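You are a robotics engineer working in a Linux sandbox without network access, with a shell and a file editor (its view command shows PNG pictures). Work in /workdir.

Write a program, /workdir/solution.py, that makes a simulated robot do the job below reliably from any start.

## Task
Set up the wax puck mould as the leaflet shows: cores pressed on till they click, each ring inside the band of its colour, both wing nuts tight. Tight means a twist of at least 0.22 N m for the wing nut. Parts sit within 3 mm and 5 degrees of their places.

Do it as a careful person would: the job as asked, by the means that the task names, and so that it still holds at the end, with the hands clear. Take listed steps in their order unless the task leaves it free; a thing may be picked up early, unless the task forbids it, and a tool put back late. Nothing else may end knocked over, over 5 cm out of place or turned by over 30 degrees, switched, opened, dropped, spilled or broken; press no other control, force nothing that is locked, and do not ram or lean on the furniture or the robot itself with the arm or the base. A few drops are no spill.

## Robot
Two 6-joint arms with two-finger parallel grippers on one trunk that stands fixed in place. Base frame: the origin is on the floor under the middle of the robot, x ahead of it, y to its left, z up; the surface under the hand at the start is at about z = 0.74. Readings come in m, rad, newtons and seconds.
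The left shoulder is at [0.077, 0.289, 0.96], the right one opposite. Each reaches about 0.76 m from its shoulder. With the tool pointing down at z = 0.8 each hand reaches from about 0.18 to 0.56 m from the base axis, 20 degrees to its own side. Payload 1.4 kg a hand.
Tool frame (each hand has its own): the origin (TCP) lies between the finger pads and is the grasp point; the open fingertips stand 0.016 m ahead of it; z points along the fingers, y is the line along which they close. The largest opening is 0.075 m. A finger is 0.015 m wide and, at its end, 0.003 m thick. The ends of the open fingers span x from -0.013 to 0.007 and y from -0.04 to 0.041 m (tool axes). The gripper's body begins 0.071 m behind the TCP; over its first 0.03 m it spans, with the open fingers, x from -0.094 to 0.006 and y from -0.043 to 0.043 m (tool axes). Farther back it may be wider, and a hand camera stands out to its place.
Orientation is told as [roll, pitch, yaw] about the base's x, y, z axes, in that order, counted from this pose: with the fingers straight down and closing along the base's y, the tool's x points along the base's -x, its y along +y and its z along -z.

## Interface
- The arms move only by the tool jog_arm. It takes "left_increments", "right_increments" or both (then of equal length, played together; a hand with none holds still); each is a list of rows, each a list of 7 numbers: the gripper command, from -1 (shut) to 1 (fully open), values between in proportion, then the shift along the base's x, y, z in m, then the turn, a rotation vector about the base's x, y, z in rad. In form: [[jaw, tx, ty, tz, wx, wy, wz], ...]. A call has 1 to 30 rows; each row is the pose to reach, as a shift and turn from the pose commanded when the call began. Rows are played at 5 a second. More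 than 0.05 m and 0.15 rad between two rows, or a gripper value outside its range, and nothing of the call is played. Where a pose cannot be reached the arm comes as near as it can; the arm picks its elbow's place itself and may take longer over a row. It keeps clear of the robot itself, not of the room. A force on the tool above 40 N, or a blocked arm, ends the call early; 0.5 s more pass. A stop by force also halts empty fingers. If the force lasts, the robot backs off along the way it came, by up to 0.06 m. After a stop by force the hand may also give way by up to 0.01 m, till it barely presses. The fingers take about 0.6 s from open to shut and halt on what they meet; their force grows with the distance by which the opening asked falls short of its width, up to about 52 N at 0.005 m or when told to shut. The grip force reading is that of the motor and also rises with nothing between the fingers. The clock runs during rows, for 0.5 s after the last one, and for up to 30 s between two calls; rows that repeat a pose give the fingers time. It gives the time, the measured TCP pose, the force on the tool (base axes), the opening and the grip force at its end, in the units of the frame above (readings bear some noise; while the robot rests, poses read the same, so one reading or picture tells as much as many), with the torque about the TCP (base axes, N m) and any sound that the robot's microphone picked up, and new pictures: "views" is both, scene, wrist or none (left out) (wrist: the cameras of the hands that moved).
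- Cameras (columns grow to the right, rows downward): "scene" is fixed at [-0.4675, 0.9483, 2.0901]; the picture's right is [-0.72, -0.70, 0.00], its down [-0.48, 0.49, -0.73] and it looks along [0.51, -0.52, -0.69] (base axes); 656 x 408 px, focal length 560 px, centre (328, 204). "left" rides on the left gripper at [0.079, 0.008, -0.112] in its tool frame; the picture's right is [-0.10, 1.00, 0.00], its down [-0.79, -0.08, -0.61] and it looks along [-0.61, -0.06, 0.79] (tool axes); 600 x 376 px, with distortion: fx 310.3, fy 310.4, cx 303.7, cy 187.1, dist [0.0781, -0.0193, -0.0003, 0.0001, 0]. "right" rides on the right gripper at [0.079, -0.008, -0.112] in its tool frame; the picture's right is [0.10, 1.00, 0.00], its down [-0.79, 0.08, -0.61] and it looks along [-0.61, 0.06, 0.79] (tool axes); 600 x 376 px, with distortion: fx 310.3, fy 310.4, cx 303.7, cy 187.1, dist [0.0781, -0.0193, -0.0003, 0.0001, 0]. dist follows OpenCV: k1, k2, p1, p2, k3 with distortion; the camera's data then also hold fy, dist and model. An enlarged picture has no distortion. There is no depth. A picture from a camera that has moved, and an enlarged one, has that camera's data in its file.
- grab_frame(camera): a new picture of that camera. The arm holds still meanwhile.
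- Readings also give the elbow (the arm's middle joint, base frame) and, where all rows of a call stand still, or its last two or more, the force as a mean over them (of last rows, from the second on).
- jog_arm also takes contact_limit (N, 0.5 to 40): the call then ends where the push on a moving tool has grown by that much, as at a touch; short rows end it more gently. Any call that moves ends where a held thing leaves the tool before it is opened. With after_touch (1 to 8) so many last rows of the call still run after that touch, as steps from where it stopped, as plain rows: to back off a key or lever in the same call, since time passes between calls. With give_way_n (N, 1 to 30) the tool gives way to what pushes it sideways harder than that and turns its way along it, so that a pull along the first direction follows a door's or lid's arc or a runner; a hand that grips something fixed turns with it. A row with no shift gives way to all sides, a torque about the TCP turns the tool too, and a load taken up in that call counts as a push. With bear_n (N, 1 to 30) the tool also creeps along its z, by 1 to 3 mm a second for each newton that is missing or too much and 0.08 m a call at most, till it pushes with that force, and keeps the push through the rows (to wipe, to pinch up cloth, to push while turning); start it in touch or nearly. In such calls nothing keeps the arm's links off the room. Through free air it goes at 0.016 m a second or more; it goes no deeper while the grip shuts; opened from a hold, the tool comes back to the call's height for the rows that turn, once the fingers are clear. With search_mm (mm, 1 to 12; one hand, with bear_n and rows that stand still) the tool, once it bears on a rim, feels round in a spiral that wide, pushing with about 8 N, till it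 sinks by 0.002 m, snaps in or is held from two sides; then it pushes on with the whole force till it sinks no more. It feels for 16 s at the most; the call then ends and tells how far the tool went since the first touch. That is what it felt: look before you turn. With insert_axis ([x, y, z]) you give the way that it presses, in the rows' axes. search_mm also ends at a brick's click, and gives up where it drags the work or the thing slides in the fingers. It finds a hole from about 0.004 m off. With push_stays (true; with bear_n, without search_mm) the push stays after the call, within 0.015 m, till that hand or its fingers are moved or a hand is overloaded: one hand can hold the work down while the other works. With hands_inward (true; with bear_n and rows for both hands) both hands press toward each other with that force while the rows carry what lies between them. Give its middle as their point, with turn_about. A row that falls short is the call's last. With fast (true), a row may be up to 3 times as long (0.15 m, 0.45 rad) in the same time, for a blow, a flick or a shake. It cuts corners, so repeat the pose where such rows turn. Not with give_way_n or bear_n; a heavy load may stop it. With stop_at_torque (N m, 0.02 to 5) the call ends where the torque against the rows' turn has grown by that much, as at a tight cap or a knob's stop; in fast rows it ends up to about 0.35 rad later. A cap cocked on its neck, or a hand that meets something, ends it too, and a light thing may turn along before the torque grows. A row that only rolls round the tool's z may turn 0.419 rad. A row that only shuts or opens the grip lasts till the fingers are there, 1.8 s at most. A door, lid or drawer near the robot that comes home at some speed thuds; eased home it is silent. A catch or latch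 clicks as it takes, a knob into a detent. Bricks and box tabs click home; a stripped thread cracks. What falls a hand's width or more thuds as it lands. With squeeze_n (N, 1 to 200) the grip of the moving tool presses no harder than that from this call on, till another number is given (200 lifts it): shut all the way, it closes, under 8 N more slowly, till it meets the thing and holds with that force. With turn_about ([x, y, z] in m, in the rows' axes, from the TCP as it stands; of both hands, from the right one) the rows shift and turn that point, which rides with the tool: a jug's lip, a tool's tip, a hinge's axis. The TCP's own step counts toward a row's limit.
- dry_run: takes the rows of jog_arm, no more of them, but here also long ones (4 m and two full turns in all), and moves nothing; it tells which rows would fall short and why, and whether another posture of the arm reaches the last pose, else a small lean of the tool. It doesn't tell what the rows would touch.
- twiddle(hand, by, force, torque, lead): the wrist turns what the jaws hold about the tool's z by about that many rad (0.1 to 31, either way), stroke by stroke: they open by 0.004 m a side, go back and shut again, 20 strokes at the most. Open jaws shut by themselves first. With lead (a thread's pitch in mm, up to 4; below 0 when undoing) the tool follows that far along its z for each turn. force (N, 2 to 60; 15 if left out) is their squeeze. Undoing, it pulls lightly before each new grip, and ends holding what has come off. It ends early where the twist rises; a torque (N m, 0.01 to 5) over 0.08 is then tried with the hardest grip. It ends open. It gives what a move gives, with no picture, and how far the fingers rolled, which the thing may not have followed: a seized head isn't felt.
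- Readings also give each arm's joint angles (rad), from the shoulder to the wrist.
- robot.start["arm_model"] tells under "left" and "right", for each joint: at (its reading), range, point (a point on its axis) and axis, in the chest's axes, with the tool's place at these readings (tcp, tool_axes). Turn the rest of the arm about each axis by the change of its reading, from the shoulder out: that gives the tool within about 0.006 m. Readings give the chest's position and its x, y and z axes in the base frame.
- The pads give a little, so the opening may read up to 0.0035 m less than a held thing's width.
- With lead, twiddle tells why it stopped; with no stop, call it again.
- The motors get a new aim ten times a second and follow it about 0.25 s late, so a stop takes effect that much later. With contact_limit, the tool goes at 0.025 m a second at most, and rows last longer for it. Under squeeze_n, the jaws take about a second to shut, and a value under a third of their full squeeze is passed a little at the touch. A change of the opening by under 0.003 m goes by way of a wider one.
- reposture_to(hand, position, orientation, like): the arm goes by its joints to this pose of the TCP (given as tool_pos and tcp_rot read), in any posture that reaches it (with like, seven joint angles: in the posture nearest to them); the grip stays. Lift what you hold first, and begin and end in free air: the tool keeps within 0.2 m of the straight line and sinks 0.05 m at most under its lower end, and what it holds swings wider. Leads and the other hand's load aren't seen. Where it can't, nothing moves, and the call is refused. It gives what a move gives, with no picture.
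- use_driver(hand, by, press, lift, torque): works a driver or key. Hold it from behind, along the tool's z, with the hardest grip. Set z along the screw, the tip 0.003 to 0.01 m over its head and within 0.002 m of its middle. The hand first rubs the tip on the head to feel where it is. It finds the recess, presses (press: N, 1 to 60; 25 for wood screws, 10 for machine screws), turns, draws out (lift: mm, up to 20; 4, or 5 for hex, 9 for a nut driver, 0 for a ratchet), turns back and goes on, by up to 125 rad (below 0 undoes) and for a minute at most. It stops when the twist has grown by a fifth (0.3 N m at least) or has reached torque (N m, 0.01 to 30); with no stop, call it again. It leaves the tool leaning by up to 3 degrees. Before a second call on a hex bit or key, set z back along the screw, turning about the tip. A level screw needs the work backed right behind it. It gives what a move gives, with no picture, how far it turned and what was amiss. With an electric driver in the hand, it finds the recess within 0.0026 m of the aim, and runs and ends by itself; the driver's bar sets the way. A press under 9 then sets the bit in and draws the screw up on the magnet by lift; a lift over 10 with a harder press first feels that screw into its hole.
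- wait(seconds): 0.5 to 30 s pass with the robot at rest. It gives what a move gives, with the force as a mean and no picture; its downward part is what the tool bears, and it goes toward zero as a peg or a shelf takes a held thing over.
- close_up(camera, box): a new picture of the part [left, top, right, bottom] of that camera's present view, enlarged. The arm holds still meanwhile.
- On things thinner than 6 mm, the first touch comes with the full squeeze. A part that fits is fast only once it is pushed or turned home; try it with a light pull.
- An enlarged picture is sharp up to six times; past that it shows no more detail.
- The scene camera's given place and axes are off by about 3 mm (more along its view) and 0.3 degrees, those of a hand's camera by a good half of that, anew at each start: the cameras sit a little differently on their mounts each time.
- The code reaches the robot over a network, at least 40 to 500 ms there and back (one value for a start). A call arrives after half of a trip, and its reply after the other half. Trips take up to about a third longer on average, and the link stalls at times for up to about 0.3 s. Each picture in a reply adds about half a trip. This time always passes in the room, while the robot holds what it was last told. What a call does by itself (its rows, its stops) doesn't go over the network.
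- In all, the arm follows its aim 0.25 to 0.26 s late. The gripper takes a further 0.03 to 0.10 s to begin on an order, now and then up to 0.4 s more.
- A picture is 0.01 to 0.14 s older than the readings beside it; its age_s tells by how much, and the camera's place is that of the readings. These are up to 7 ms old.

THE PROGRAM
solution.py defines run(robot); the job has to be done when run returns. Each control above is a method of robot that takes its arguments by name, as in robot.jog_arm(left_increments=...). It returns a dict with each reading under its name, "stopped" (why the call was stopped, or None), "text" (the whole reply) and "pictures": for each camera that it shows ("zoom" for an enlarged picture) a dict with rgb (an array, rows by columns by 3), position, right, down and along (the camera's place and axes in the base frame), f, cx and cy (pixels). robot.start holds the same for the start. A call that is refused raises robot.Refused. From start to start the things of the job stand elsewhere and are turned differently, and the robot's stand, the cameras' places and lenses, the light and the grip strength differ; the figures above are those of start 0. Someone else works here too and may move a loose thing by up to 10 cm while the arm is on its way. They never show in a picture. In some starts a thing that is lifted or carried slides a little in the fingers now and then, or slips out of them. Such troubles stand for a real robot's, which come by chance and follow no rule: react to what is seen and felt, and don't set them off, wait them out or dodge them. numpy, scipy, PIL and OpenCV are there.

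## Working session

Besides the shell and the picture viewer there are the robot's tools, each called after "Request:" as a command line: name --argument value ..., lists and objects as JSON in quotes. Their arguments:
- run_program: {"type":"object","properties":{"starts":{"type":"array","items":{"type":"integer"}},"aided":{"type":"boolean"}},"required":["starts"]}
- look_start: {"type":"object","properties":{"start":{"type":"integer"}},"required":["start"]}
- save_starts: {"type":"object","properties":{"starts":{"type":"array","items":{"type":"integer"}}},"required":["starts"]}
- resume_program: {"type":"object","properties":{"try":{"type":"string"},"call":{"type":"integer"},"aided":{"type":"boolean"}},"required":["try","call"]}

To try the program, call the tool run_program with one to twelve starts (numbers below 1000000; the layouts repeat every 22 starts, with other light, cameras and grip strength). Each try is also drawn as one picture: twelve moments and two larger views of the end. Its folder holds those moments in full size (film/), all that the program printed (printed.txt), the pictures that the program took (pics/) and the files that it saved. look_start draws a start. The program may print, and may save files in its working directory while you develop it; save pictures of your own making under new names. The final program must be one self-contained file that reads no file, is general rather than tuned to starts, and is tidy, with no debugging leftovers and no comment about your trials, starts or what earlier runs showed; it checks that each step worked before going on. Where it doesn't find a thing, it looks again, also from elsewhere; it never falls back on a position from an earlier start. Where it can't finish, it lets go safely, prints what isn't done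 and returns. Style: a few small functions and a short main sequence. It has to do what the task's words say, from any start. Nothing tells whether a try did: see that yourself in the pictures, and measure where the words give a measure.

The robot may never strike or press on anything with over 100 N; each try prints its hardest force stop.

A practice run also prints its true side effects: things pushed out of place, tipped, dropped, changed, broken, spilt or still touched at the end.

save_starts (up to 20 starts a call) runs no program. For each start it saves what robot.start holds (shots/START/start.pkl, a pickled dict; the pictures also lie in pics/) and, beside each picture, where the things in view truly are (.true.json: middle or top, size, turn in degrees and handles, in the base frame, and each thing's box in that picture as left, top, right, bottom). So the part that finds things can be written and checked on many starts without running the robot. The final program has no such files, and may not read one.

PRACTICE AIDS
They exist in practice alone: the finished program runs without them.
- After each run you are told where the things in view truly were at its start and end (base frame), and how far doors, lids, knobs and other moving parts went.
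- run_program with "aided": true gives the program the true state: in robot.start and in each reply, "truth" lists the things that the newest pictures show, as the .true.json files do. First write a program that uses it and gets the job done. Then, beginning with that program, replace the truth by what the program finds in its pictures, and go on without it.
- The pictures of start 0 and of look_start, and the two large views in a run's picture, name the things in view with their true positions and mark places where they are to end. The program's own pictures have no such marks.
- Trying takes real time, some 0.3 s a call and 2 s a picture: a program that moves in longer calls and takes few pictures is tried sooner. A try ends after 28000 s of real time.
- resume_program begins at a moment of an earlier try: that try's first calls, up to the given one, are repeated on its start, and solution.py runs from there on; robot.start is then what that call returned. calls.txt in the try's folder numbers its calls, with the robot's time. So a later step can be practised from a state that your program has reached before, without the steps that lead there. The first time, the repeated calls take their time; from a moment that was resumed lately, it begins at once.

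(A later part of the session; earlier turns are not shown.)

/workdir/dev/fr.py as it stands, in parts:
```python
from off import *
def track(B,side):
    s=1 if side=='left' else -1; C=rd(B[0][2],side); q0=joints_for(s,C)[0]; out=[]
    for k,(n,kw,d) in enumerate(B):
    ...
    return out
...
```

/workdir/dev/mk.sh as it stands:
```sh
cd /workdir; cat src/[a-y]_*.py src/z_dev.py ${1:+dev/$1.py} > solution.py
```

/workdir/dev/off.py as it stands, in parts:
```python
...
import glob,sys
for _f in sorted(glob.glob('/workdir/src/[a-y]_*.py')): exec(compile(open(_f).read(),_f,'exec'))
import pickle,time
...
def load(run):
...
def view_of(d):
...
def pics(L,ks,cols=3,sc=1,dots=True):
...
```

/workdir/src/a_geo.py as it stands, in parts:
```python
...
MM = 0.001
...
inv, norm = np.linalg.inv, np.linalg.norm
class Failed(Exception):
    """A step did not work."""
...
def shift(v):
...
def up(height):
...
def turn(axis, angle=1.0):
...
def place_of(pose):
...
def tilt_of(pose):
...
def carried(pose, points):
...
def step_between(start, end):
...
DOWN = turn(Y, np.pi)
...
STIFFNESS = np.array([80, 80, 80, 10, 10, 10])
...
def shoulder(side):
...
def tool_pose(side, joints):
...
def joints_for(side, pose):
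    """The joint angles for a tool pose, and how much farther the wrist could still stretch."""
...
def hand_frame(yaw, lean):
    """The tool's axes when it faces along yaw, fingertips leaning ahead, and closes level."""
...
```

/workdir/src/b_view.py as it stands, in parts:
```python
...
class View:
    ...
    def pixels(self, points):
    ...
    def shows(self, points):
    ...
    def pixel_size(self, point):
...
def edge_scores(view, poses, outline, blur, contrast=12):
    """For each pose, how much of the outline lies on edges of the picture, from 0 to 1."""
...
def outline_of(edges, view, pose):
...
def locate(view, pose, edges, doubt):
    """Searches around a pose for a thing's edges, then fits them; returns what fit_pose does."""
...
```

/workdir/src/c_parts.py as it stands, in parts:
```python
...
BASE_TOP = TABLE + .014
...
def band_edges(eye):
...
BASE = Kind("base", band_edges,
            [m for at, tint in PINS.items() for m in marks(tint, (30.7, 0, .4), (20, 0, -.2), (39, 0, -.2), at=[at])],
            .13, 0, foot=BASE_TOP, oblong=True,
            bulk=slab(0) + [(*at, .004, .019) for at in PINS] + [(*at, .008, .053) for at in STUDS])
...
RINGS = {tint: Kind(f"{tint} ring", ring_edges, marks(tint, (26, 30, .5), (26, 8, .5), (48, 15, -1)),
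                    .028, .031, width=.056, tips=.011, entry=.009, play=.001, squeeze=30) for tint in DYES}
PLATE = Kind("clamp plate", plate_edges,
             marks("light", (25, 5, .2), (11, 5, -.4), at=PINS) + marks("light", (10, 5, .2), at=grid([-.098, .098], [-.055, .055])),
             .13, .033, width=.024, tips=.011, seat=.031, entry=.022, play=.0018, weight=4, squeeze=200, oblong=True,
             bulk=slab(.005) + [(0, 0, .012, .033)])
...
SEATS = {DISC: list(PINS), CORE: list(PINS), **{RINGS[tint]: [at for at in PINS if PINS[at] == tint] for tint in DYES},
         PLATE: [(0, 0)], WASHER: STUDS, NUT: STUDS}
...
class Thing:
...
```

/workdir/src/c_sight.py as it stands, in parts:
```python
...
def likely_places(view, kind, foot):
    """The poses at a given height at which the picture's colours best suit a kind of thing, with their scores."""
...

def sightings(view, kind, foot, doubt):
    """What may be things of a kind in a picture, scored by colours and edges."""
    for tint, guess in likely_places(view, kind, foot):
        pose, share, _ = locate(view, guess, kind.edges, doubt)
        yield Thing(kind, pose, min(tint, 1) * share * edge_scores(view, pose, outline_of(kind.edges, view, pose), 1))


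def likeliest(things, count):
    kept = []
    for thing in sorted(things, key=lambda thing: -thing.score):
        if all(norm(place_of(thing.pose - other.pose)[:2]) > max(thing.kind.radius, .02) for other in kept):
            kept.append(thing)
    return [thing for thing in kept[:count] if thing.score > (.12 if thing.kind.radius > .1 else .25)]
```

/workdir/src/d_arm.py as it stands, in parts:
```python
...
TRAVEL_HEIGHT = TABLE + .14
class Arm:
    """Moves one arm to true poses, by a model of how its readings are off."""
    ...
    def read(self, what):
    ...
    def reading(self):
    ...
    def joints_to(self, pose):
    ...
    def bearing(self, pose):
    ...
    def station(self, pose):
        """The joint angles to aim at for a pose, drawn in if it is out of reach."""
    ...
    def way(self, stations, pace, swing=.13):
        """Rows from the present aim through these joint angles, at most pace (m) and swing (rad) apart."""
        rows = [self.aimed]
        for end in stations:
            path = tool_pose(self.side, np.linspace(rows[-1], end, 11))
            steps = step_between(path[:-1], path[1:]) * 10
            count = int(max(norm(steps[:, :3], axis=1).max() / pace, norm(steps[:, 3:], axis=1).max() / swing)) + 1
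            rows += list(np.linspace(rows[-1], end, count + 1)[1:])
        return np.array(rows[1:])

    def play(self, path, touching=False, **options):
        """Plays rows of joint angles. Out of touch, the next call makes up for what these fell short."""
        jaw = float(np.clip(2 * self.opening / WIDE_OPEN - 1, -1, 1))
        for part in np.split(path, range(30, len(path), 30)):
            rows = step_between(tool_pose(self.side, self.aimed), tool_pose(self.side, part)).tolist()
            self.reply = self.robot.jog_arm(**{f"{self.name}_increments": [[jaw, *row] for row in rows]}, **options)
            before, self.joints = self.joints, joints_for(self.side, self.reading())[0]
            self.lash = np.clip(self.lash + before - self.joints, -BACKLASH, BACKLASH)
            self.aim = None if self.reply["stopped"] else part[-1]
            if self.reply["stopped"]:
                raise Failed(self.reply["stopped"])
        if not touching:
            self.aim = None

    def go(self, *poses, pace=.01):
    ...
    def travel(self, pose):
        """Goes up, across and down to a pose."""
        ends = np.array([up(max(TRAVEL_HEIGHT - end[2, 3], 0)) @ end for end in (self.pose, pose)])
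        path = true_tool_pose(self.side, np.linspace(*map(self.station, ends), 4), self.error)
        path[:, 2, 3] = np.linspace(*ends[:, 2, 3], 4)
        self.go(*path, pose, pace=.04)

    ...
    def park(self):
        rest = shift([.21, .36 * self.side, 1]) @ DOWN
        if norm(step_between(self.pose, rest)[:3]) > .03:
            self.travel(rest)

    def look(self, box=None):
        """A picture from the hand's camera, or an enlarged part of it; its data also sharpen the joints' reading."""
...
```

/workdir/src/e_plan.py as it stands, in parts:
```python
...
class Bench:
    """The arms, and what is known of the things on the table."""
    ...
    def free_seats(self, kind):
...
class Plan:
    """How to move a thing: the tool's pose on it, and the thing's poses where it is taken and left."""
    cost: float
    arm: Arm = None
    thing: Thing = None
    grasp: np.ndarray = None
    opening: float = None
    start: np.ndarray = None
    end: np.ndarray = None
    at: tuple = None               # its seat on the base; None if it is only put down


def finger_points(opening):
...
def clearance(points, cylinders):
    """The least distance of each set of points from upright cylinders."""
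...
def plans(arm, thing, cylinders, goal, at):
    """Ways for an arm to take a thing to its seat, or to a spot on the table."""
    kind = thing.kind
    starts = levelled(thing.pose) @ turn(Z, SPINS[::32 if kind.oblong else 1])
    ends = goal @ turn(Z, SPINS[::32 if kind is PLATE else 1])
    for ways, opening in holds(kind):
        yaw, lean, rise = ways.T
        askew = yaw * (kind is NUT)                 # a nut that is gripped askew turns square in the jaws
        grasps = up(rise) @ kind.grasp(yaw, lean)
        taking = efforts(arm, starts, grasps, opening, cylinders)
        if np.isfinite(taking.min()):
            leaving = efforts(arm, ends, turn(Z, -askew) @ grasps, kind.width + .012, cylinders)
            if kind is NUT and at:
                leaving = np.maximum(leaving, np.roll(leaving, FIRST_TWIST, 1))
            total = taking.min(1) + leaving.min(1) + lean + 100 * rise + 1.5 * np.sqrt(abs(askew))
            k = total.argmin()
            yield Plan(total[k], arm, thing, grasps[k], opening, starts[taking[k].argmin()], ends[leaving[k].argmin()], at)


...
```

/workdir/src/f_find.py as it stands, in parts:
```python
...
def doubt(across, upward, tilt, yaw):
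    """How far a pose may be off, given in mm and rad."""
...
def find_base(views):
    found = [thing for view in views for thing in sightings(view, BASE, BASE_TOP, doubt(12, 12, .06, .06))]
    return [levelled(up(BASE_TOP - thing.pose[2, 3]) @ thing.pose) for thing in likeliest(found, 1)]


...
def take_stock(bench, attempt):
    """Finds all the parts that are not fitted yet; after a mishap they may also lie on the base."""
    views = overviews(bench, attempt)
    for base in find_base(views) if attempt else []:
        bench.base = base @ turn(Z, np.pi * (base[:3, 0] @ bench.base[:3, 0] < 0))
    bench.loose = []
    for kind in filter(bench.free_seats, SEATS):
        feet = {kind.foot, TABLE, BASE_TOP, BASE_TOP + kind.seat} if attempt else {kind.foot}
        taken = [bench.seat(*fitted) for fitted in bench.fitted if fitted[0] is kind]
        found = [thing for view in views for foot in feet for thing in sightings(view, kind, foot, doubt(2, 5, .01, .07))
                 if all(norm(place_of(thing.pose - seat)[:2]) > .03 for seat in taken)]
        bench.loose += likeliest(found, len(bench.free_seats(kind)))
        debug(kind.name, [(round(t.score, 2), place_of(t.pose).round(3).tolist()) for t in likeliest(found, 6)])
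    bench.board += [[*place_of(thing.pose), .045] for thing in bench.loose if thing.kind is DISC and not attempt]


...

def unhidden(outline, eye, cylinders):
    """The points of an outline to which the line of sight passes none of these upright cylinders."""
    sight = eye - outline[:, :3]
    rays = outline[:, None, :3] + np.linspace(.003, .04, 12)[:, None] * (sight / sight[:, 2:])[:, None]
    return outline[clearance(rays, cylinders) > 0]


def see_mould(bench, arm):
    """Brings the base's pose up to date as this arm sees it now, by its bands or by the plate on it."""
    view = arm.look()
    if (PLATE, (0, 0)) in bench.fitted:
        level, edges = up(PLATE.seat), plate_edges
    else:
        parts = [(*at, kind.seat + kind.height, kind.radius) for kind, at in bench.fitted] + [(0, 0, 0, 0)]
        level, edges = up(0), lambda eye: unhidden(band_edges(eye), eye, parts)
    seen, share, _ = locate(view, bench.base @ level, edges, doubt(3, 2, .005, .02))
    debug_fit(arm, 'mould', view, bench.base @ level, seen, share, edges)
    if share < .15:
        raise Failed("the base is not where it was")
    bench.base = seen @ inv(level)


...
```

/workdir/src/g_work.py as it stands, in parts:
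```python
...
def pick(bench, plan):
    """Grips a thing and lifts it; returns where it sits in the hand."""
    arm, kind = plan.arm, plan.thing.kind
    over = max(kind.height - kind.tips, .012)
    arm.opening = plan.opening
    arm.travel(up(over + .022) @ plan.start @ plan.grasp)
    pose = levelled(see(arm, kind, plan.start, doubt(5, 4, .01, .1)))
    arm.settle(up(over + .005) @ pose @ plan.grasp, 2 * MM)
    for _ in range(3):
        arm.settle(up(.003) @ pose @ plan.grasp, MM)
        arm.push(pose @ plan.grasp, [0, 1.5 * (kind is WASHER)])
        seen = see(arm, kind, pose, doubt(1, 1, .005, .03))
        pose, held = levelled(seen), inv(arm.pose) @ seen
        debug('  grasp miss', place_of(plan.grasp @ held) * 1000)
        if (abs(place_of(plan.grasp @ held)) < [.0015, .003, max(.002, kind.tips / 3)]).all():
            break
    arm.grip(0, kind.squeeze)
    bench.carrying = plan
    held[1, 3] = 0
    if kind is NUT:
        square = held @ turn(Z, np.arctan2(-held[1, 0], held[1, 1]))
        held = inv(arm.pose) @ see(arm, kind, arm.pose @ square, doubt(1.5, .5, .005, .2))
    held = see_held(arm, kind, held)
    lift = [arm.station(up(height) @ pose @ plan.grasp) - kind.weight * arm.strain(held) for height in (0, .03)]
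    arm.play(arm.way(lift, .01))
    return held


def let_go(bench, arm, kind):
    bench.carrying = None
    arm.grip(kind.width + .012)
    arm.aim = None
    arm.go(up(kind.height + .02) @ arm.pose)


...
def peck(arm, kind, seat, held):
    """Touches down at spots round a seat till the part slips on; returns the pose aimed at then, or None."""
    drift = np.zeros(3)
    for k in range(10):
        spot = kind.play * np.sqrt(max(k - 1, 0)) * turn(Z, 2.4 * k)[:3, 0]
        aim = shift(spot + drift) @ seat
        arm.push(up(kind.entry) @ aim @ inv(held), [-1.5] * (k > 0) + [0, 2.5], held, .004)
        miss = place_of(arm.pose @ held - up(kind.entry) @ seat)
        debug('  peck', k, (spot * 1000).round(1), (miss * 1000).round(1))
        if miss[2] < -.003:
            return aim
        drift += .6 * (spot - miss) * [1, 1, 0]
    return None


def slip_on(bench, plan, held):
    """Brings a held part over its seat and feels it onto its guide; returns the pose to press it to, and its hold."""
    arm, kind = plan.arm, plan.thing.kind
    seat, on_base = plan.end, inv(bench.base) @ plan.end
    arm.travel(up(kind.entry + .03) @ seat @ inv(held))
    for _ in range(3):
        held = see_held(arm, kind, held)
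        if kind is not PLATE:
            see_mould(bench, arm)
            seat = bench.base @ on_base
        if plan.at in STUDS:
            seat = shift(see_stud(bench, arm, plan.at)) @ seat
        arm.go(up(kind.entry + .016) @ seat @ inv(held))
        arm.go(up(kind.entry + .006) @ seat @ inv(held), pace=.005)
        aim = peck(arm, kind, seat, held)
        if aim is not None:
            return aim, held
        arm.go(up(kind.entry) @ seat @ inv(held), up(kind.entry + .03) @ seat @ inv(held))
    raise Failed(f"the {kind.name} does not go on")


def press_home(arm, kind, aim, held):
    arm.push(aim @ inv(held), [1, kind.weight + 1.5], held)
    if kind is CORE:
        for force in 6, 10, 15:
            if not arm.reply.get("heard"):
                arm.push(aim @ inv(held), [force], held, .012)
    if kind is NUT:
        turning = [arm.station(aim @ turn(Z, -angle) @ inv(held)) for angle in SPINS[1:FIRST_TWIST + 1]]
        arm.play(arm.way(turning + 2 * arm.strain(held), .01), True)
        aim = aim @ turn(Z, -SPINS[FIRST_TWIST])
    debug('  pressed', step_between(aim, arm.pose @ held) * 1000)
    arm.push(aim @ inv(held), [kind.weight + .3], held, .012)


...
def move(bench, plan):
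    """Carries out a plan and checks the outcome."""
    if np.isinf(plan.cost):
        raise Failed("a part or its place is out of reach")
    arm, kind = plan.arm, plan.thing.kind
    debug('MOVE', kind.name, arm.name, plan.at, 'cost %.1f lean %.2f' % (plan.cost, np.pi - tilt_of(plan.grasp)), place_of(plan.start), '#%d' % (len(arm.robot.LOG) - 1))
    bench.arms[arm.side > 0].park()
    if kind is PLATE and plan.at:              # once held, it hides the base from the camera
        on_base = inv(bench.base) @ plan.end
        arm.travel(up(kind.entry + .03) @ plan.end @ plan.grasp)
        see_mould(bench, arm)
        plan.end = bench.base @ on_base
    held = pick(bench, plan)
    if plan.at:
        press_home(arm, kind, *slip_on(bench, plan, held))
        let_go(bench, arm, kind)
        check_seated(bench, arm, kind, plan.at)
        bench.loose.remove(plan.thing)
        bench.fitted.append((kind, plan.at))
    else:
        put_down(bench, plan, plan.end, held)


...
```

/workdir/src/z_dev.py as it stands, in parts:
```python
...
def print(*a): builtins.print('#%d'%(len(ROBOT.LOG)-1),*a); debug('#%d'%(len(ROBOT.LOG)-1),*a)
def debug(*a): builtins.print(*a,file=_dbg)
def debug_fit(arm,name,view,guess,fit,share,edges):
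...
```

View /tmp/a.png

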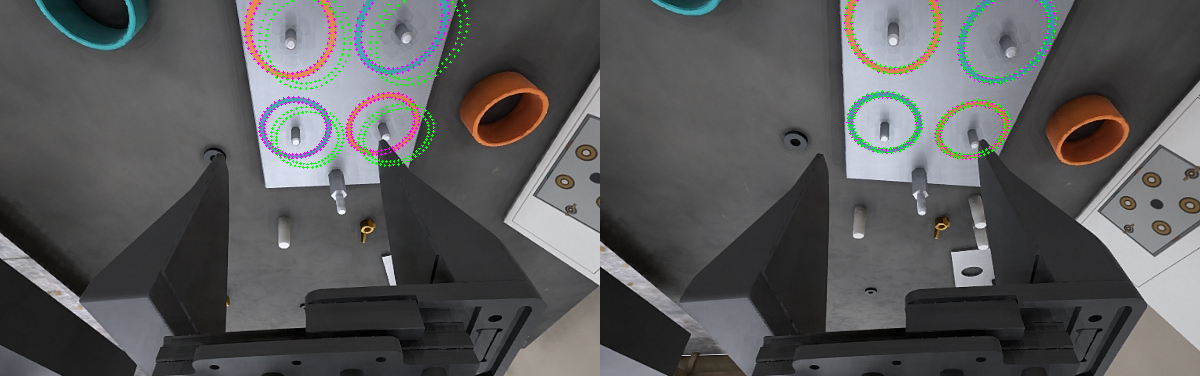

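```bash
cd /workdir; cat > dev/ed.py <<'E'
def ed(f,*pairs):
    p='/workdir/src/'+f+'.py'; s=open(p).read()
    for a,b in zip(pairs[::2],pairs[1::2]):
        assert s.count(a)==1,(f,s.count(a),a)
        s=s.replace(a,b)
    open(p,'w').write(s)
def fn(f,name,new):
    """replace a top-level function or a method"""
    import re
    p='/workdir/src/'+f+'.py'; s=open(p).read()
    m=re.search(r'^( *)def %s\(.*\n(?:(?:\1 +.*)?\n)*'%name,s,re.M); assert m,name
    tail=m.group(0)[len(m.group(0).rstrip('\n')):]
    open(p,'w').write(s[:m.start()]+(new.strip('\n')+tail if new else '')+s[m.end():])
E
cd dev; python3 - <<'E'
from ed import *
ed('d_arm','''        return np.array(rows[1:])
''','''        rows = np.array([rows[0], *rows, rows[-1], rows[-1]])
        return .28 * rows[:-2] + .44 * rows[1:-1] + .28 * rows[2:]      # eased, so that the soft arm doesn't swing
''',
'''            self.aim = None if self.reply["stopped"] else part[-1]
''','''            self.aim = None if self.reply["stopped"] or "out of reach" in self.reply["text"] else part[-1]
''',
"shift([.21, .36 * self.side, 1]) @ DOWN","shift([.21, .48 * self.side, 1]) @ hand_frame(.8 * self.side, .1)",
'''        self.go(*path, pose, pace=.04)''','''        self.go(*path, *[pose] * int(pose[2, 3] < TRAVEL_HEIGHT), pace=.04)''')
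fn('d_arm','strain','''
    def strain(self, at, forces):
        """How far each soft joint's aim must lie beyond it for a point on the tool to push with these forces."""
        places = place_of(tool_pose(self.side, self.joints + 1e-5 * np.eye(7, 6)) @ at)
        return forces @ (places[:6] - places[6]).T / 1e-5 / STIFFNESS
''')
fn('d_arm','push','''
    def push(self, pose, downward, at=np.eye(4), pace=.005, sideways=(0,)):
        """Goes to a pose and bears on it with each of these forces in turn."""
        forces = np.outer(downward, -Z) + np.outer(sideways, turn(Z, self.bearing(pose))[:3, 1])
        self.play(self.way(self.station(pose) + self.strain(at, forces), pace), True)
''')
fn('c_sight','sightings','''
def sightings(view, kind, feet, doubt):
    """What may be things of a kind in a picture, standing at one of these heights, scored by colours and edges."""
    found = []
    for tint, guess in (place for foot in feet for place in likely_places(view, kind, foot)):
        pose, share, _ = locate(view, guess, kind.edges, doubt)
        edges = edge_scores(view, pose, outline_of(kind.edges, view, pose), 1)
        found.append(Thing(kind, pose, min(tint, 1) * share * edges))
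    return likeliest(found, lambda pose: view.pixels(place_of(pose)) * view.pixel_size(place_of(found[0].pose)))
''')
fn('c_sight','likeliest','''
def likeliest(things, where=lambda pose: pose[:2, 3]):
    """The convincing sightings, best first, with one left of those that lie together."""
    kept = []
    for thing in sorted(things, key=lambda thing: -thing.score):
        if all(norm(where(thing.pose) - where(other.pose)) > max(thing.kind.radius, .02) for other in kept):
            kept.append(thing)
    return [thing for thing in kept if thing.score > (.12 if thing.kind.radius > .1 else .25)]
''')
ed('f_find',"sightings(view, BASE, BASE_TOP,","sightings(view, BASE, [BASE_TOP],","likeliest(found, 1)","likeliest(found)[:1]",
"for foot in feet for thing in sightings(view, kind, foot,","for thing in sightings(view, kind, feet,","likeliest(found, len(bench.free_seats(kind)))","likeliest(found)[:len(bench.free_seats(kind))]","likeliest(found, 6)","likeliest(found)[:6]")
fn('f_find','unhidden','''
def mould_edges(fitted, eye):
    """The edges that tell where the base is: those of the plate once it is on, till then of the bands and rings."""
    def edges(kind, at):
        seat = np.array([*at, kind.seat])
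        return kind.edges(eye - seat) + np.r_[seat, np.zeros(6)]

    if (PLATE, (0, 0)) in fitted:
        return edges(PLATE, (0, 0))
    outline = np.vstack([band_edges(eye)] + [edges(kind, at) for kind, at in fitted if kind in RINGS.values()])
    sight = eye - outline[:, :3]
    rays = outline[:, None, :3] + np.linspace(.003, .04, 12)[:, None] * (sight / sight[:, 2:])[:, None]
    parts = [(*at, kind.seat + kind.height, kind.radius) for kind, at in fitted]
    return outline[clearance(rays, parts) > -MM] if parts else outline
''')
fn('f_find','see_mould','''
def see_mould(bench, arm):
    """Brings the base's pose up to date, as this arm sees it from here."""
    def edges(eye):
        outline = mould_edges(bench.fitted, eye)
        return outline[view.shows(carried(bench.base, outline[:, :3])) | (np.arange(len(outline)) % 20 == 0)]

    view = arm.look()
    seen, share, _ = locate(view, bench.base, edges, doubt(3, 2, .005, .01))
    debug_fit(arm, 'mould', view, bench.base, seen, share, edges)
    if share < .35:
        raise Failed("the base is not where it was")
    bench.base = seen
''')
ed('g_work','''    lift = [arm.station(up(height) @ pose @ plan.grasp) - kind.weight * arm.strain(held) for height in (0, .03)]''','''    lift = [arm.station(up(height) @ pose @ plan.grasp) + arm.strain(held, kind.weight * Z) for height in (0, .03)]''',
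"turning + 2 * arm.strain(held)","turning + arm.strain(held, -2 * Z)",
'''[-1.5] * (k > 0) + [0, 2.5], held, .004)''','''[-1.5, 2.5, 2.5, 2.5, 2.5], held, .005, [0, 0, 1.5, -1.5, 0])''',
'''    arm.travel(up(kind.entry + .03) @ seat @ inv(held))
''','''    over = up(kind.entry + .03 - .018 * plan.lean)
    arm.travel(over @ seat @ inv(held))
''',"up(kind.entry + .03) @ seat @ inv(held))\n    raise","over @ seat @ inv(held))\n    raise",
'''        arm.go(up(kind.entry + .016) @ seat @ inv(held))
''','',
'''        arm.travel(up(kind.entry + .03) @ plan.end @ plan.grasp)''','''        arm.travel(up(.03) @ plan.end @ plan.grasp @ shift(.05 * plan.lean * (X - Z)))''',
'''    arm.go(up(kind.height + .02) @ arm.pose)''','''    clear = up(kind.height + .012) @ arm.pose
    arm.go(clear, shift(-.04 * clear[:3, 2] * [1, 1, 0]) @ clear, pace=.012)''',
"np.pi - tilt_of(plan.grasp)","plan.lean")
ed('e_plan','''None if it is only put down
''','''None if it is only put down
    lean: float = None
''',"ends[leaving[k].argmin()], at)","ends[leaving[k].argmin()],\n                       at, lean[k])","+ lean + 100 * rise","+ lean + 2 * lean ** 4 + 100 * rise")
E
sh mk.sh; cat > sm.py <<'E'
import sys,glob,re
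for a in sys.argv[1:]:
  for r in sorted(glob.glob(f'/workdir/runs/{a}*/debug.txt')):
    out=[]; t=open(r).read()
    for blk in re.split(r'^(?=MOVE|TIGHTEN)',t,flags=re.M)[1:]:
        h=blk.split('\n')[0]; n=h.split()[-1]
        if h[0]=='M':
            m=re.match(r'MOVE (.*) (left|right) (.*) cost (\S+) lean (\S+)',h); s='%s%s%s%s:%d'%(m[1][:2],m[2][0].upper(),'*' if m[3]=='None' else '',m[5][1:3],blk.count('peck'))
        else: s='T%d'%blk.count('  key')
        if 'Setback' in blk: s+='!'+n
        out.append(s)
    print(r.split('/')[-2],' '.join(out),t.strip().split('\n')[-1][:8])
E
```

```text
(no output)
```

Request:
run_program --starts '[0,8]' --aided true

```text
start 0: the program ran to its end; ended at 566 s after 286 calls; force stops 0; side effects: none; picture: runs/027_start0/film.png
truly, at the start (base frame, m): mould base middle [0.476, -0.057, 0.773], turned -91.0 degrees; stamp disc middle [0.458, 0.327, 0.762], turned -92.0 degrees; mould ring middle [0.605, 0.344, 0.755], turned 31.0 degrees; stamp disc middle [0.455, 0.261, 0.762], turned -92.0 degrees; mould ring middle [0.269, 0.225, 0.755], turned -76.0 degrees; stamp disc middle [0.452, 0.195, 0.762], turned -92.0 degrees; mould ring middle [0.54, 0.436, 0.755], turned 166.0 degrees; stamp disc middle [0.45, 0.129, 0.762], turned -92.0 degrees; mould ring middle [0.65, 0.049, 0.755], turned -89.0 degrees; clamp plate middle [0.634, -0.339, 0.756], turned 97.0 degrees; thick washer middle [0.502, -0.22, 0.742], turned -83.0 degrees; mould core middle [0.408, -0.289, 0.76], turned -150.0 degrees; mould core middle [0.446, -0.414, 0.76], turned -94.0 degrees; mould core middle [0.634, -0.104, 0.76], turned 15.0 degrees; mould core middle [0.674, -0.124, 0.76], turned 113.0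 degrees; wing nut middle [0.325, -0.061, 0.75], turned 6.0 degrees
truly, at the end (base frame, m): mould base middle [0.476, -0.057, 0.773], turned -91.0 degrees; stamp disc middle [0.517, -0.017, 0.758], turned -178.0 degrees; mould ring middle [0.269, 0.225, 0.755], turned -76.0 degrees; stamp disc middle [0.479, 0.175, 0.758], turned -101.0 degrees; mould ring middle [0.54, 0.436, 0.755], turned 166.0 degrees; stamp disc middle [0.516, -0.098, 0.758], turned -117.0 degrees; mould ring middle [0.65, 0.049, 0.755], turned -89.0 degrees; clamp plate middle [0.634, -0.339, 0.756], turned 97.0 degrees; thick washer middle [0.502, -0.22, 0.742], turned -83.0 degrees; thick washer middle [0.233, -0.36, 0.742], turned -47.0 degrees; mould core middle [0.408, -0.289, 0.76], turned -150.0 degrees; mould core middle [0.446, -0.414, 0.76], turned -94.0 degrees; mould core middle [0.634, -0.104, 0.76], turned 15.0 degrees; mould core middle [0.674, -0.124, 0.76], turned 113.0 degrees; wing nut middle [0.325, -0.061, 0.75], turned 6.0 degrees; wing nut middle [0.304, -0.174, 0.75], turned -105.0 degrees
#113 Setback: stopped in row 9 (left hand): the held thing left the tool; the commanded pose is now the measured one
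#151 Setback: stopped in row 15 (left hand): the held thing left the tool; the commanded pose is now the measured one
#207 Setback: no loose disc is in sight
#234 Setback: no loose disc is in sight
#260 Setback: no loose disc is in sight
#286 Setback: no loose disc is in sight
#286 Not done

start 8: the program ran to its end; ended at 1318 s after 684 calls; force stops 0; side effects: none; picture: runs/027_start8/film.png
truly, at the start (base frame, m): mould base middle [0.52, 0.048, 0.773], turned -92.0 degrees; stamp disc middle [0.343, 0.415, 0.762], turned -70.0 degrees; mould ring middle [0.669, 0.259, 0.755], turned 37.0 degrees; stamp disc middle [0.366, 0.353, 0.762], turned -70.0 degrees; mould ring middle [0.542, 0.451, 0.755], turned -59.0 degrees; stamp disc middle [0.389, 0.291, 0.762], turned -70.0 degrees; mould ring middle [0.358, 0.121, 0.755], turned 160.0 degrees; stamp disc middle [0.412, 0.23, 0.762], turned -70.0 degrees; mould ring middle [0.66, 0.013, 0.755], turned -31.0 degrees; clamp plate middle [0.684, -0.318, 0.756], turned -75.0 degrees; thick washer middle [0.393, -0.025, 0.742], turned 24.0 degrees; thick washer middle [0.468, -0.379, 0.742], turned -64.0 degrees; mould core middle [0.453, -0.135, 0.76], turned 18.0 degrees; mould core middle [0.372, -0.121, 0.76], turned 20.0 degrees; mould core middle [0.593, -0.106, 0.76], turned -102.0 degrees; mould core middle [0.609, -0.153, 0.76], turned -112.0 degrees
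truly, at the end (base frame, m): mould base middle [0.52, 0.048, 0.773], turned -92.0 degrees; stamp disc middle [0.558, 0.005, 0.758], turned -119.0 degrees; mould ring middle [0.481, 0.091, 0.769], turned 16.0 degrees; stamp disc middle [0.481, 0.091, 0.758], turned 162.0 degrees; mould ring middle [0.561, 0.088, 0.769], turned -116.0 degrees; stamp disc middle [0.478, 0.009, 0.758], turned -75.0 degrees; mould ring middle [0.478, 0.009, 0.769], turned 143.0 degrees; stamp disc middle [0.561, 0.088, 0.758], turned -65.0 degrees; mould ring middle [0.559, 0.006, 0.769], turned -8.0 degrees; clamp plate middle [0.519, 0.047, 0.801], turned -92.0 degrees; thick washer middle [0.523, 0.145, 0.792], turned 16.0 degrees; thick washer middle [0.517, -0.05, 0.792], turned -27.0 degrees; mould core middle [0.479, 0.009, 0.783], turned 29.0 degrees; mould core middle [0.562, 0.088, 0.783], turned 51.0 degrees; mould core middle [0.559, 0.006, 0.783], turned -89.0 degrees; mould core middle [0.482, 0.091, 0.783], turned -77.0 degrees
#15 Setback: the left hand's views of the base don't agree
#104 Setback: stopped in row 7 (left hand): the held thing left the tool; the commanded pose is now the measured one
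#498 Setback: the washer is not where it was
#625 Setback: the base is not where it was
#654 Setback: the base is not where it was
#683 Setback: the base is not where it was
#683 Not done
```

```bash
cd /workdir/dev; python3 sm.py 026 027
```

```text
026_start0 diL.4:4 diR.5:5 diL.4:1 diL.2:1 coR.8:6 coR.7:0!#188 coR.5:0!#233 coR.7:0!#288 coR.7:0!#334 coR.7:0!#381 coR.7:0!#427 cpu 382.
026_start8 diL.4:8 diL.6:1 diL.0:11 diL.3:9 coR.5:11 coR.5:1 coL.4:1 coR.3:1 orR.8:6 orL.7:1 teL.4:8 teL.3:5 clR.7:0!#451 clR.7:0!#479 clR.7:1 waL.4:1 waR.3:1 wiR.7:0!#583 wiR.7:0!#632 wiL.8:0!#679 cpu 220.
027_start0 diR.5:1 diL.4:1 diL.4:0!#102 diL.2:0!#141 diR.2:1!#179 cpu 388.
027_start8 diL.5:0!#93 diL.5:1 diL.4:3 diL.3:1 diL.0:1 coR.5:1 coR.5:1 coL.4:1 coR.3:2 orR.8:2 orL.7:18 teL.4:5 teL.3:5 clR.7:3 waL.4:6 waR.3:0!#495 waR.3:13 wiR.7:1 wiR.3:4 T0!#622 T0!#652 T0!#681 cpu 218.
```

```bash
cd /workdir/runs; ls -l --time-style=full-iso ../solution.py 027_*/log.pkl | cut -c24-; head -7 027_start8/debug.txt | cut -c1-140; grep -v '^ \[' 027_start0/debug.txt | awk '/#102$/,/#207 Setback/' | grep -vE "^(core|orange|teal|clamp|washer|wing)" | cut -c1-200; grep -B3 Setback 027_start8/debug.txt | tail -20 | cut -c1-150; cd ../dev;  python3 -c "
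from off import *
A=load('027_start0');B=load('027_start8'); L=[B[k] for k in (8,497,498,624,625)]+[A[k] for k in range(192,200)]; L=[l for l in L if 'pics' in l[2]]; pics(L,range(len(L)),3,.7)
"
```

```text
t    56721 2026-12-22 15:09:22.585451292 +0000 ../solution.py
t 12220647 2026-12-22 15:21:34.137482148 +0000 027_start0/log.pkl
t 24360303 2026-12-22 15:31:11.917506518 +0000 027_start8/log.pkl
cal 0.86 1.9
cal 0.97 3.2
cal 0.84 7.2
cal 0.93 16.1
cal 0.97 25.0
cal 0.99 26.4
[ -0.899   0.396  10.145   6.184   8.439  -0.032  -7.246  34.899 -19.184 -97.563   1.248  23.219 -55.497  95.058 -45.171] [ 35.065 -15.484  
MOVE disc left (-0.041, 0.04) cost 1.0 lean 0.42 [0.459 0.201 0.759] #102
  #104 see disc 0.93 [-0.3 -2.9  0.2  6.  -2.7 -0. ]
  #109 see disc 0.95 [ 0.  -0.2 -0.3  6.6 -1.9 -0. ]
  grasp miss [-1.365 -0.016 -1.126]
  #111 see disc 0.98 [ 1.  -1.2  1.2 -3.2 -0.5 -0. ]
  #113 stopped: stopped in row 9 (left hand): the held thing left the tool; the commanded pose is now the measured one
#113 Setback: stopped in row 9 (left hand): the held thing left the tool; the commanded pose is now the measured one
disc [(0.76, [0.462, 0.266, 0.758])]
MOVE disc left (0.041, 0.04) cost 0.5 lean 0.28 [0.462 0.266 0.758] #141
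  #143 see disc 0.99 [-0.5  0.3  1.8 12.7 -4.1 -0. ]
  #147 see disc 0.99 [ 0.1  0.1 -0.4 10.4 -3.6 -0. ]
  grasp miss [-0.462  0.386 -0.061]
  #149 see disc 0.98 [ 0.3  0.1 -0.1  0.7 -1.9  0. ]
  #151 stopped: stopped in row 15 (left hand): the held thing left the tool; the commanded pose is now the measured one
#151 Setback: stopped in row 15 (left hand): the held thing left the tool; the commanded pose is now the measured one
disc [(0.7, [0.492, -0.055, 0.747])]
MOVE disc right (0.041, 0.04) cost 28.5 lean 0.21 [ 0.492 -0.055  0.747] #179
  #181 see disc 0.98 [-3.1  1.2  6.9  0.6 -3.7  0. ]
  #187 see disc 1.00 [-0.6  0.5 -0.5  0.7 -0.8 -0. ]
  grasp miss [ 0.626  0.654 -6.233]
  #191 see disc 1.00 [-0.2  0.5 -0.4  1.6  0.4 -0. ]
  grasp miss [ 0.472  0.719 -5.828]
  #193 see disc 1.00 [ 0.  -0.  -0.   2.1  0.3 -0. ]
  grasp miss [ 0.468  0.712 -5.858]
  #195 see disc 1.00 [ -3.4  -1.4   5.3 -11.2   5.4   0. ]
  #198 see disc 0.99 [-0.9  0.3 -0.9 -5.2  4.7  0. ]
  #199 see mould 0.77 [-1.3  6.6  0.3  3.1 -2.6  1. ]
  peck 0 [0. 0. 0.] [ -1.2  -0.5 -10.7]
  pressed [-1.079 -0.504 -0.102 -8.34   0.823  1.867]
  #206 see mould 0.84 [-0.5  0.9  0.2  1.   1.5  2.9]
  #207 see disc 0.96 [-0.6 -0.4  0.2 -0.5  0.6  0. ]
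#207 Setback: no loose disc is in sight
  grasp miss [ 0.659  0.34  -0.503]
  #103 see disc 0.98 [-0.2  0.5 -0.6 -0.5  1.3  0. ]
  #104 stopped: stopped in row 7 (left hand): the held thing left the tool; the commanded pose is now the measured one
#104 Setback: stopped in row 7 (left hand): the held thing left the tool; the commanded pose is now the measured one
--
  #495 see washer 0.65 [ 0.4  0.5  0.4  0.   2.5 -0. ]
MOVE washer right (-0.098, 0) cost 0.4 lean 0.35 [ 0.484 -0.382  0.738] #495
  #498 see washer 0.00 [ 1.6  4.6  1.1 -0.1 -0.4 -0. ]
#498 Setback: the washer is not where it was
--
  #622 see wing nut 0.81 [    0.8     1.      0.1   -17.4    -5.5 -1358.5]
TIGHTEN (0.098, 0) left #622
  #625 see mould 0.16 [-5.2  1.8  0.  -3.   1.   5.5]
#625 Setback: the base is not where it was
TIGHTEN (0.098, 0) left #652
  #654 see mould 0.17 [ 2.8  0.8  0.5  0.8  0.4 -4. ]
#654 Setback: the base is not where it was
TIGHTEN (0.098, 0) left #681
  #683 see mould 0.16 [-5.4 -2.4 -1.4 -0.2 -1.6 10.6]
#683 Setback: the base is not where it was
```

View /tmp/a.png

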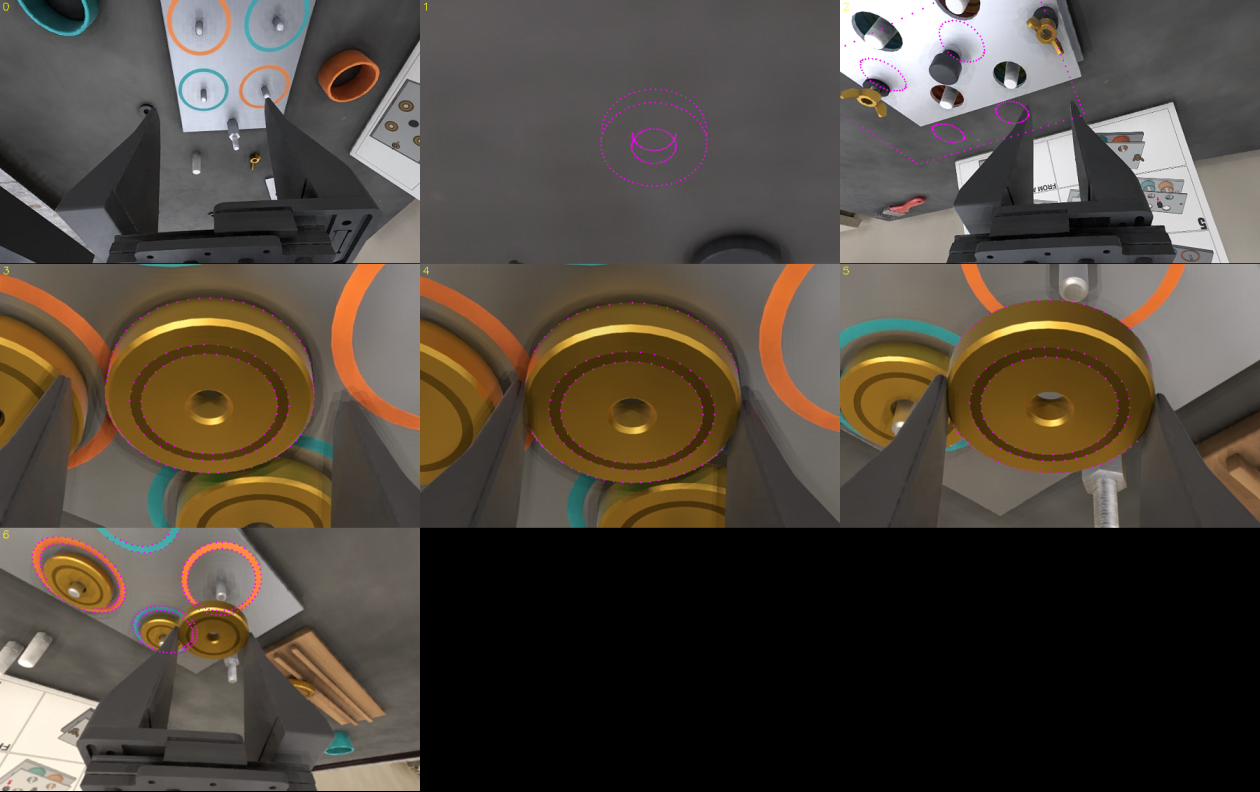

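View /workdir/runs/027_start0/film.png

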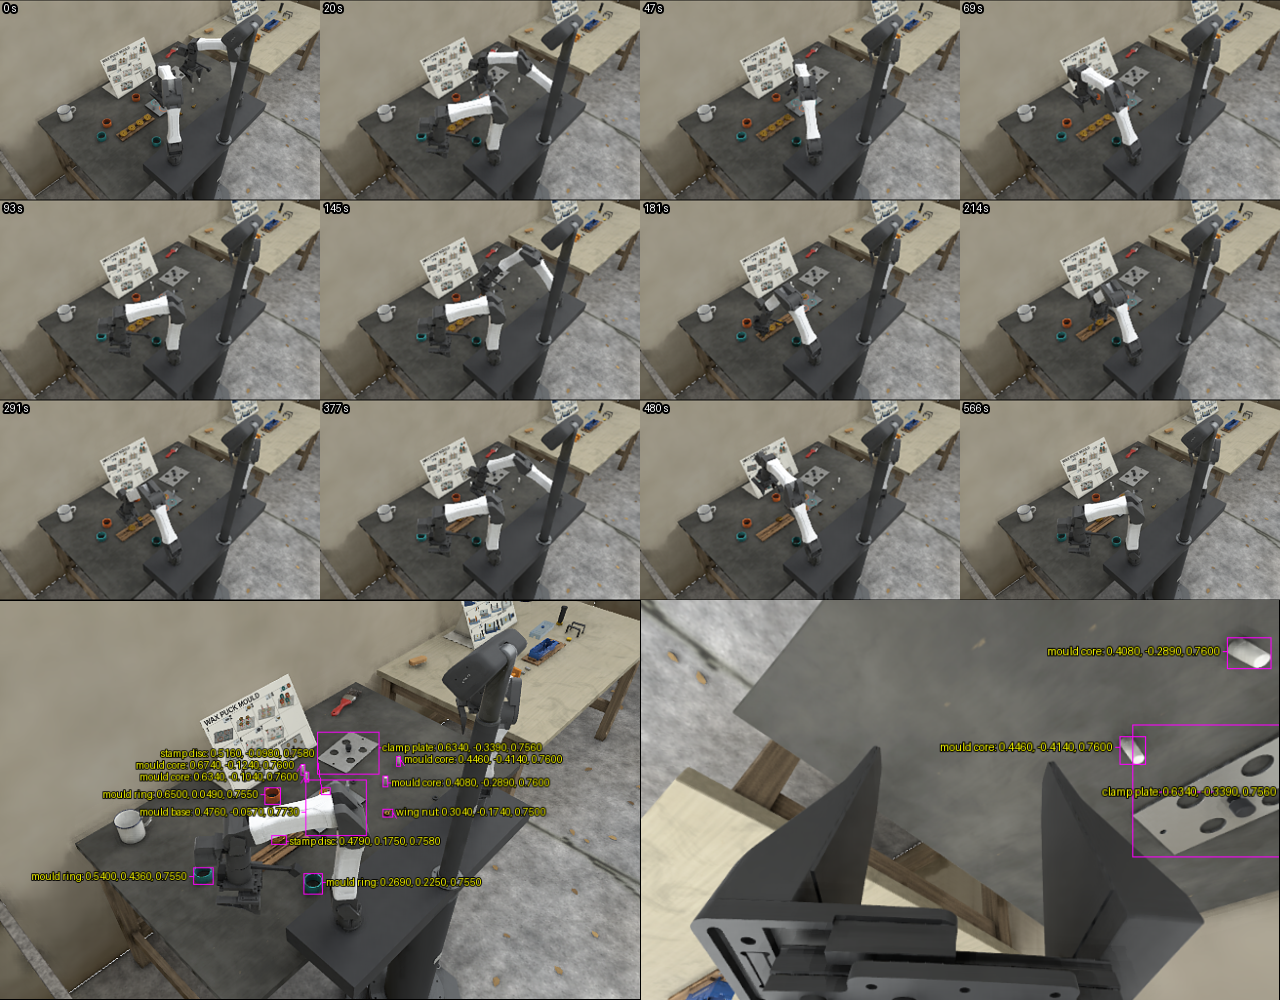

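```bash
cd /workdir/dev; cat > t.py <<'E'
from fr import *
B=load('027_start8')
S=[(k,pickle.loads(d['note']['state'])) for k,(_,_,d) in enumerate(B) if 'state' in d.get('note',{})]
print([(k,(place_of(s['base'])*1000).round().tolist()) for k,s in S[-12:]])
st=dict(S)[622]; A=st['arms'][0]; base=st['base']; a=Arm.__new__(Arm); a.__dict__.update(A); print(a.error*1000)
for k,cs,q0,q,d in track(B,'left'):
    if abs(cs[-1]-q).max()>.025 and len(cs)>9 or k in(7,624,653,682): print(k,(cs[-1]-q)*1000,q,d['left_wrist_force'],d['left_torque'])
for k in [625,654,683]:
    d=B[k][2]; v=view_of(d); P=base@up(.031)
    Q,s,I=locate(v,P,plate_edges,doubt(15,15,.05,.03)); Q,s,I=locate(v,Q,plate_edges,doubt(4,8,.05,.03))
    T=P@inv(Q)@v.pose@inv(A['mount']);  print(s,(a.joints_to(T)[0]-d['note']['joints'])*1000,step_between(d['note']['tool'],T)*1000)
E
python3 t.py | cut -c1-260 | tail -32
```

```text
[(442, [538.0, 46.0, 753.0]), (465, [539.0, 45.0, 754.0]), (495, [538.0, 46.0, 753.0]), (499, [538.0, 46.0, 753.0]), (525, [538.0, 46.0, 753.0]), (565, [537.0, 45.0, 754.0]), (593, [538.0, 46.0, 756.0]), (622, [537.0, 45.0, 754.0]), (626, [537.0, 45.0, 754.0])
[ -0.53  -0.04  -0.6    6.16   5.26  -0.    -0.4  -12.48 -16.64 -64.54   4.8   44.33  14.99  15.86 144.67]
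7 [ -1.77  -4.35  33.05 -13.33   0.16  -0.56] [-0.52  1.06 -0.97 -0.07 -0.09 -1.07] [-1.8, 0.3, 0.6] [-0.03, -0.03, -0.01]
194 [ 1.5  -2.27 -7.81 26.26 -3.77  3.04] [-0.59  1.   -0.43 -0.84 -0.02 -0.07] [1.4, -1.1, -0.9] [-0.04, 0.04, -0.02]
285 [ 0.19  5.42  3.04 31.92 -5.86 -1.17] [-0.4   1.03 -0.52 -0.9   0.02  0.01] [-1.0, 1.0, 0.4] [-0.07, -0.06, -0.01]
367 [-0.06 15.79  6.72 29.32 -4.75 -3.94] [-0.45  0.64  0.36 -1.62 -0.   -0.02] [-0.9, 0.8, 1.7] [0.04, -0.01, 0.0]
368 [-0.86 16.64  7.36 26.26 -3.3   2.32] [-0.45  0.64  0.36 -1.62 -0.   -0.03] [-0.4, 0.2, 1.9] [-0.02, 0.0, -0.02]
369 [-2.28 15.42  6.46 29.98  3.34  0.78] [-0.44  0.64  0.36 -1.62 -0.01 -0.03] [-1.2, 0.3, 4.4] [0.1, 0.06, 0.0]
370 [-3.64 14.3  10.64 27.27  0.57  2.83] [-0.45  0.63  0.36 -1.63 -0.   -0.03] [1.0, -0.2, 2.3] [-0.01, 0.05, -0.02]
372 [-2.13 12.18 11.33 31.23  5.    2.26] [-0.44  0.64  0.36 -1.63 -0.01 -0.03] [-0.1, -0.2, 2.4] [0.02, 0.02, 0.0]
373 [-2.78 15.24  6.45 32.96 -6.87  4.38] [-0.45  0.63  0.37 -1.63  0.01 -0.03] [0.1, 0.4, 1.7] [0.03, 0.01, 0.0]
374 [-3.3  17.56  5.24 26.25  4.87  3.3 ] [-0.44  0.64  0.36 -1.62 -0.01 -0.03] [-1.4, -0.3, 3.4] [-0.01, 0.03, 0.01]
375 [-3.84  6.43 12.21 31.34  1.44  1.45] [-0.45  0.64  0.37 -1.63 -0.01 -0.03] [1.6, -1.1, -0.3] [-0.04, -0.04, 0.03]
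381 [-2.82 14.87  8.26 27.47 -1.85  3.5 ] [-0.44  0.63  0.37 -1.64  0.   -0.02] [0.2, -0.2, 2.5] [0.0, 0.0, 0.03]
383 [-6.31 17.   -0.24 39.9   3.69  3.16] [-0.44  0.63  0.38 -1.65 -0.01 -0.02] [0.4, -0.3, 2.7] [0.03, 0.06, 0.0]
384 [-3.32 12.45  5.51 35.39 -2.07  1.64] [-0.45  0.63  0.38 -1.65  0.01 -0.01] [2.9, -0.5, 0.3] [-0.03, -0.01, -0.04]
385 [-4.71 16.39  5.31 29.11  4.36  3.38] [-0.45  0.63  0.37 -1.64 -0.   -0.02] [0.2, 0.5, 2.3] [0.07, 0.02, 0.01]
386 [-3.16 14.02  7.83 30.92  6.29 -1.77] [-0.44  0.63  0.38 -1.65 -0.01 -0.02] [0.7, -0.3, 2.2] [-0.05, 0.03, -0.01]
387 [-4.17  6.35 10.4  27.36 -3.6   5.58] [-0.45  0.64  0.37 -1.64  0.01 -0.02] [-0.1, 0.7, 0.2] [0.01, -0.05, 0.03]
407 [-1.29 25.18  6.24 15.72  3.3  -0.14] [-0.37  1.03 -0.51 -0.92 -0.13 -0.27] [0.8, -1.0, 2.9] [-0.01, 0.09, 0.0]
410 [-0.75 27.94 -1.98 27.88  6.86  1.9 ] [-0.37  1.02 -0.5  -0.93 -0.13 -0.27] [0.4, -0.6, 4.1] [0.05, 0.11, 0.01]
411 [ 0.24 11.04 -5.41 45.88  7.    2.  ] [-0.37  1.03 -0.47 -0.96 -0.13 -0.27] [1.5, -0.6, -0.1] [-0.01, -0.06, -0.01]
434 [-2.28 25.64  1.92 11.74 -3.58  1.69] [-0.59  0.98 -0.44 -0.82 -0.05 -0.17] [0.7, -0.6, 4.3] [0.05, 0.09, -0.01]
435 [ 0.3  26.53 -1.97 16.49 -1.79  0.33] [-0.59  0.97 -0.43 -0.83 -0.05 -0.17] [-1.4, 2.1, 3.6] [0.05, 0.01, -0.04]
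436 [-3.02  7.05  1.22 28.   -1.62  0.69] [-0.59  0.99 -0.42 -0.85 -0.05 -0.17] [1.5, -0.4, 2.2] [0.0, -0.03, 0.02]
624 [-2.49  1.93  7.75 -5.03 -1.47  6.06] [-0.31  1.2  -1.14 -0.11 -0.01 -0.05] [2.2, -0.8, 0.4] [0.02, 0.04, 0.02]
653 [  0.67 -37.65  66.53 -43.82  -0.93   0.47] [-0.31  1.18 -1.09 -0.14 -0.01 -0.05] [-2.4, 0.8, 0.4] [-0.02, -0.01, 0.0]
682 [ -2.9  -78.29 127.09 -77.45   0.69   3.8 ] [-0.31  1.27 -1.25 -0.05 -0.02 -0.05] [2.0, 0.3, -0.4] [0.0, 0.03, -0.01]
0.62890625 [  3.29 -40.88 -31.3  -47.58  -7.47  -0.02] [  19.45   -6.69   28.16  -42.51 -110.85    0.06]
0.74609375 [  2.45 -22.67 -40.42 -24.62  -6.85  -0.88] [ 14.89  -5.58  20.65 -32.52 -80.7   -1.11]
0.28125 [ -0.74  69.2  -74.53  52.42 -96.01  -3.18] [ -8.38 -15.2  -13.5  -77.42  73.32 -11.97]
```

```bash
cd /workdir; cat >> src/z_dev.py <<'E'
def restore(robot,run,call):
    L=pickle.load(open(f'/workdir/runs/{run}/log.pkl','rb')); st=pickle.loads(L[call][2]['note']['state'])
    robot.start={**L[0][2],'pictures':{c:{**p,'rgb':cv2.imdecode(p['rgb'],1)} for c,p in L[0][2]['pics'].items()}}
    b=Bench(robot); rep=robot.wait(seconds=.5); K={k.name:k for k in SEATS}
    for a,s in zip(b.arms,st['arms']): vars(a).update(s); a.reply=rep; a.joints=joints_for(a.side,a.reading())[0]
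    b.base,b.board,b.loose,b.fitted=st['base'],st['board'],[Thing(K[n],p) for n,p in st['loose']],[(K[n],at) for n,at in st['fitted']]
    return b
E
cat > dev/e17.py <<'E'
def go(robot):
    b=restore(robot,'027_start8',93); rng=np.random.default_rng(0)
    for a in b.arms:
        az=a.bearing(b.base)
        for k in range(26):
            while True:
                T=shift([*(shoulder(a.side)+rng.uniform(.42,.58)*turn(Z,az)[:3,0])[:2],rng.uniform(.87,.95)])@hand_frame(az,rng.uniform(-.1,.35))
                j,s=a.joints_to(T)
                if .001<s<(.016 if k%4 else .04) and j[3]<-.05: break
            a.go(T,pace=.03); v=a.look()
            Q=locate(v,b.base,band_edges,doubt(14,14,.05,.05))[0]; Q,sh,_=locate(v,Q,band_edges,doubt(3,6,.05,.03))
            e=step_between(a.pose,b.base@inv(Q)@a.pose); R=turn(Z,-az)[:3,:3]
            debug(a.name,'%.2f'%sh,a.joints[1:4],'slack %.1f'%(joints_for(a.side,a.reading())[1]*1000),((a.joints-j)[1:4]*1000).round(),(np.r_[R@e[:3],R@e[3:]]*1000).round(1))
        a.park()
E
sh dev/mk.sh e17
```

```text
(no output)
```

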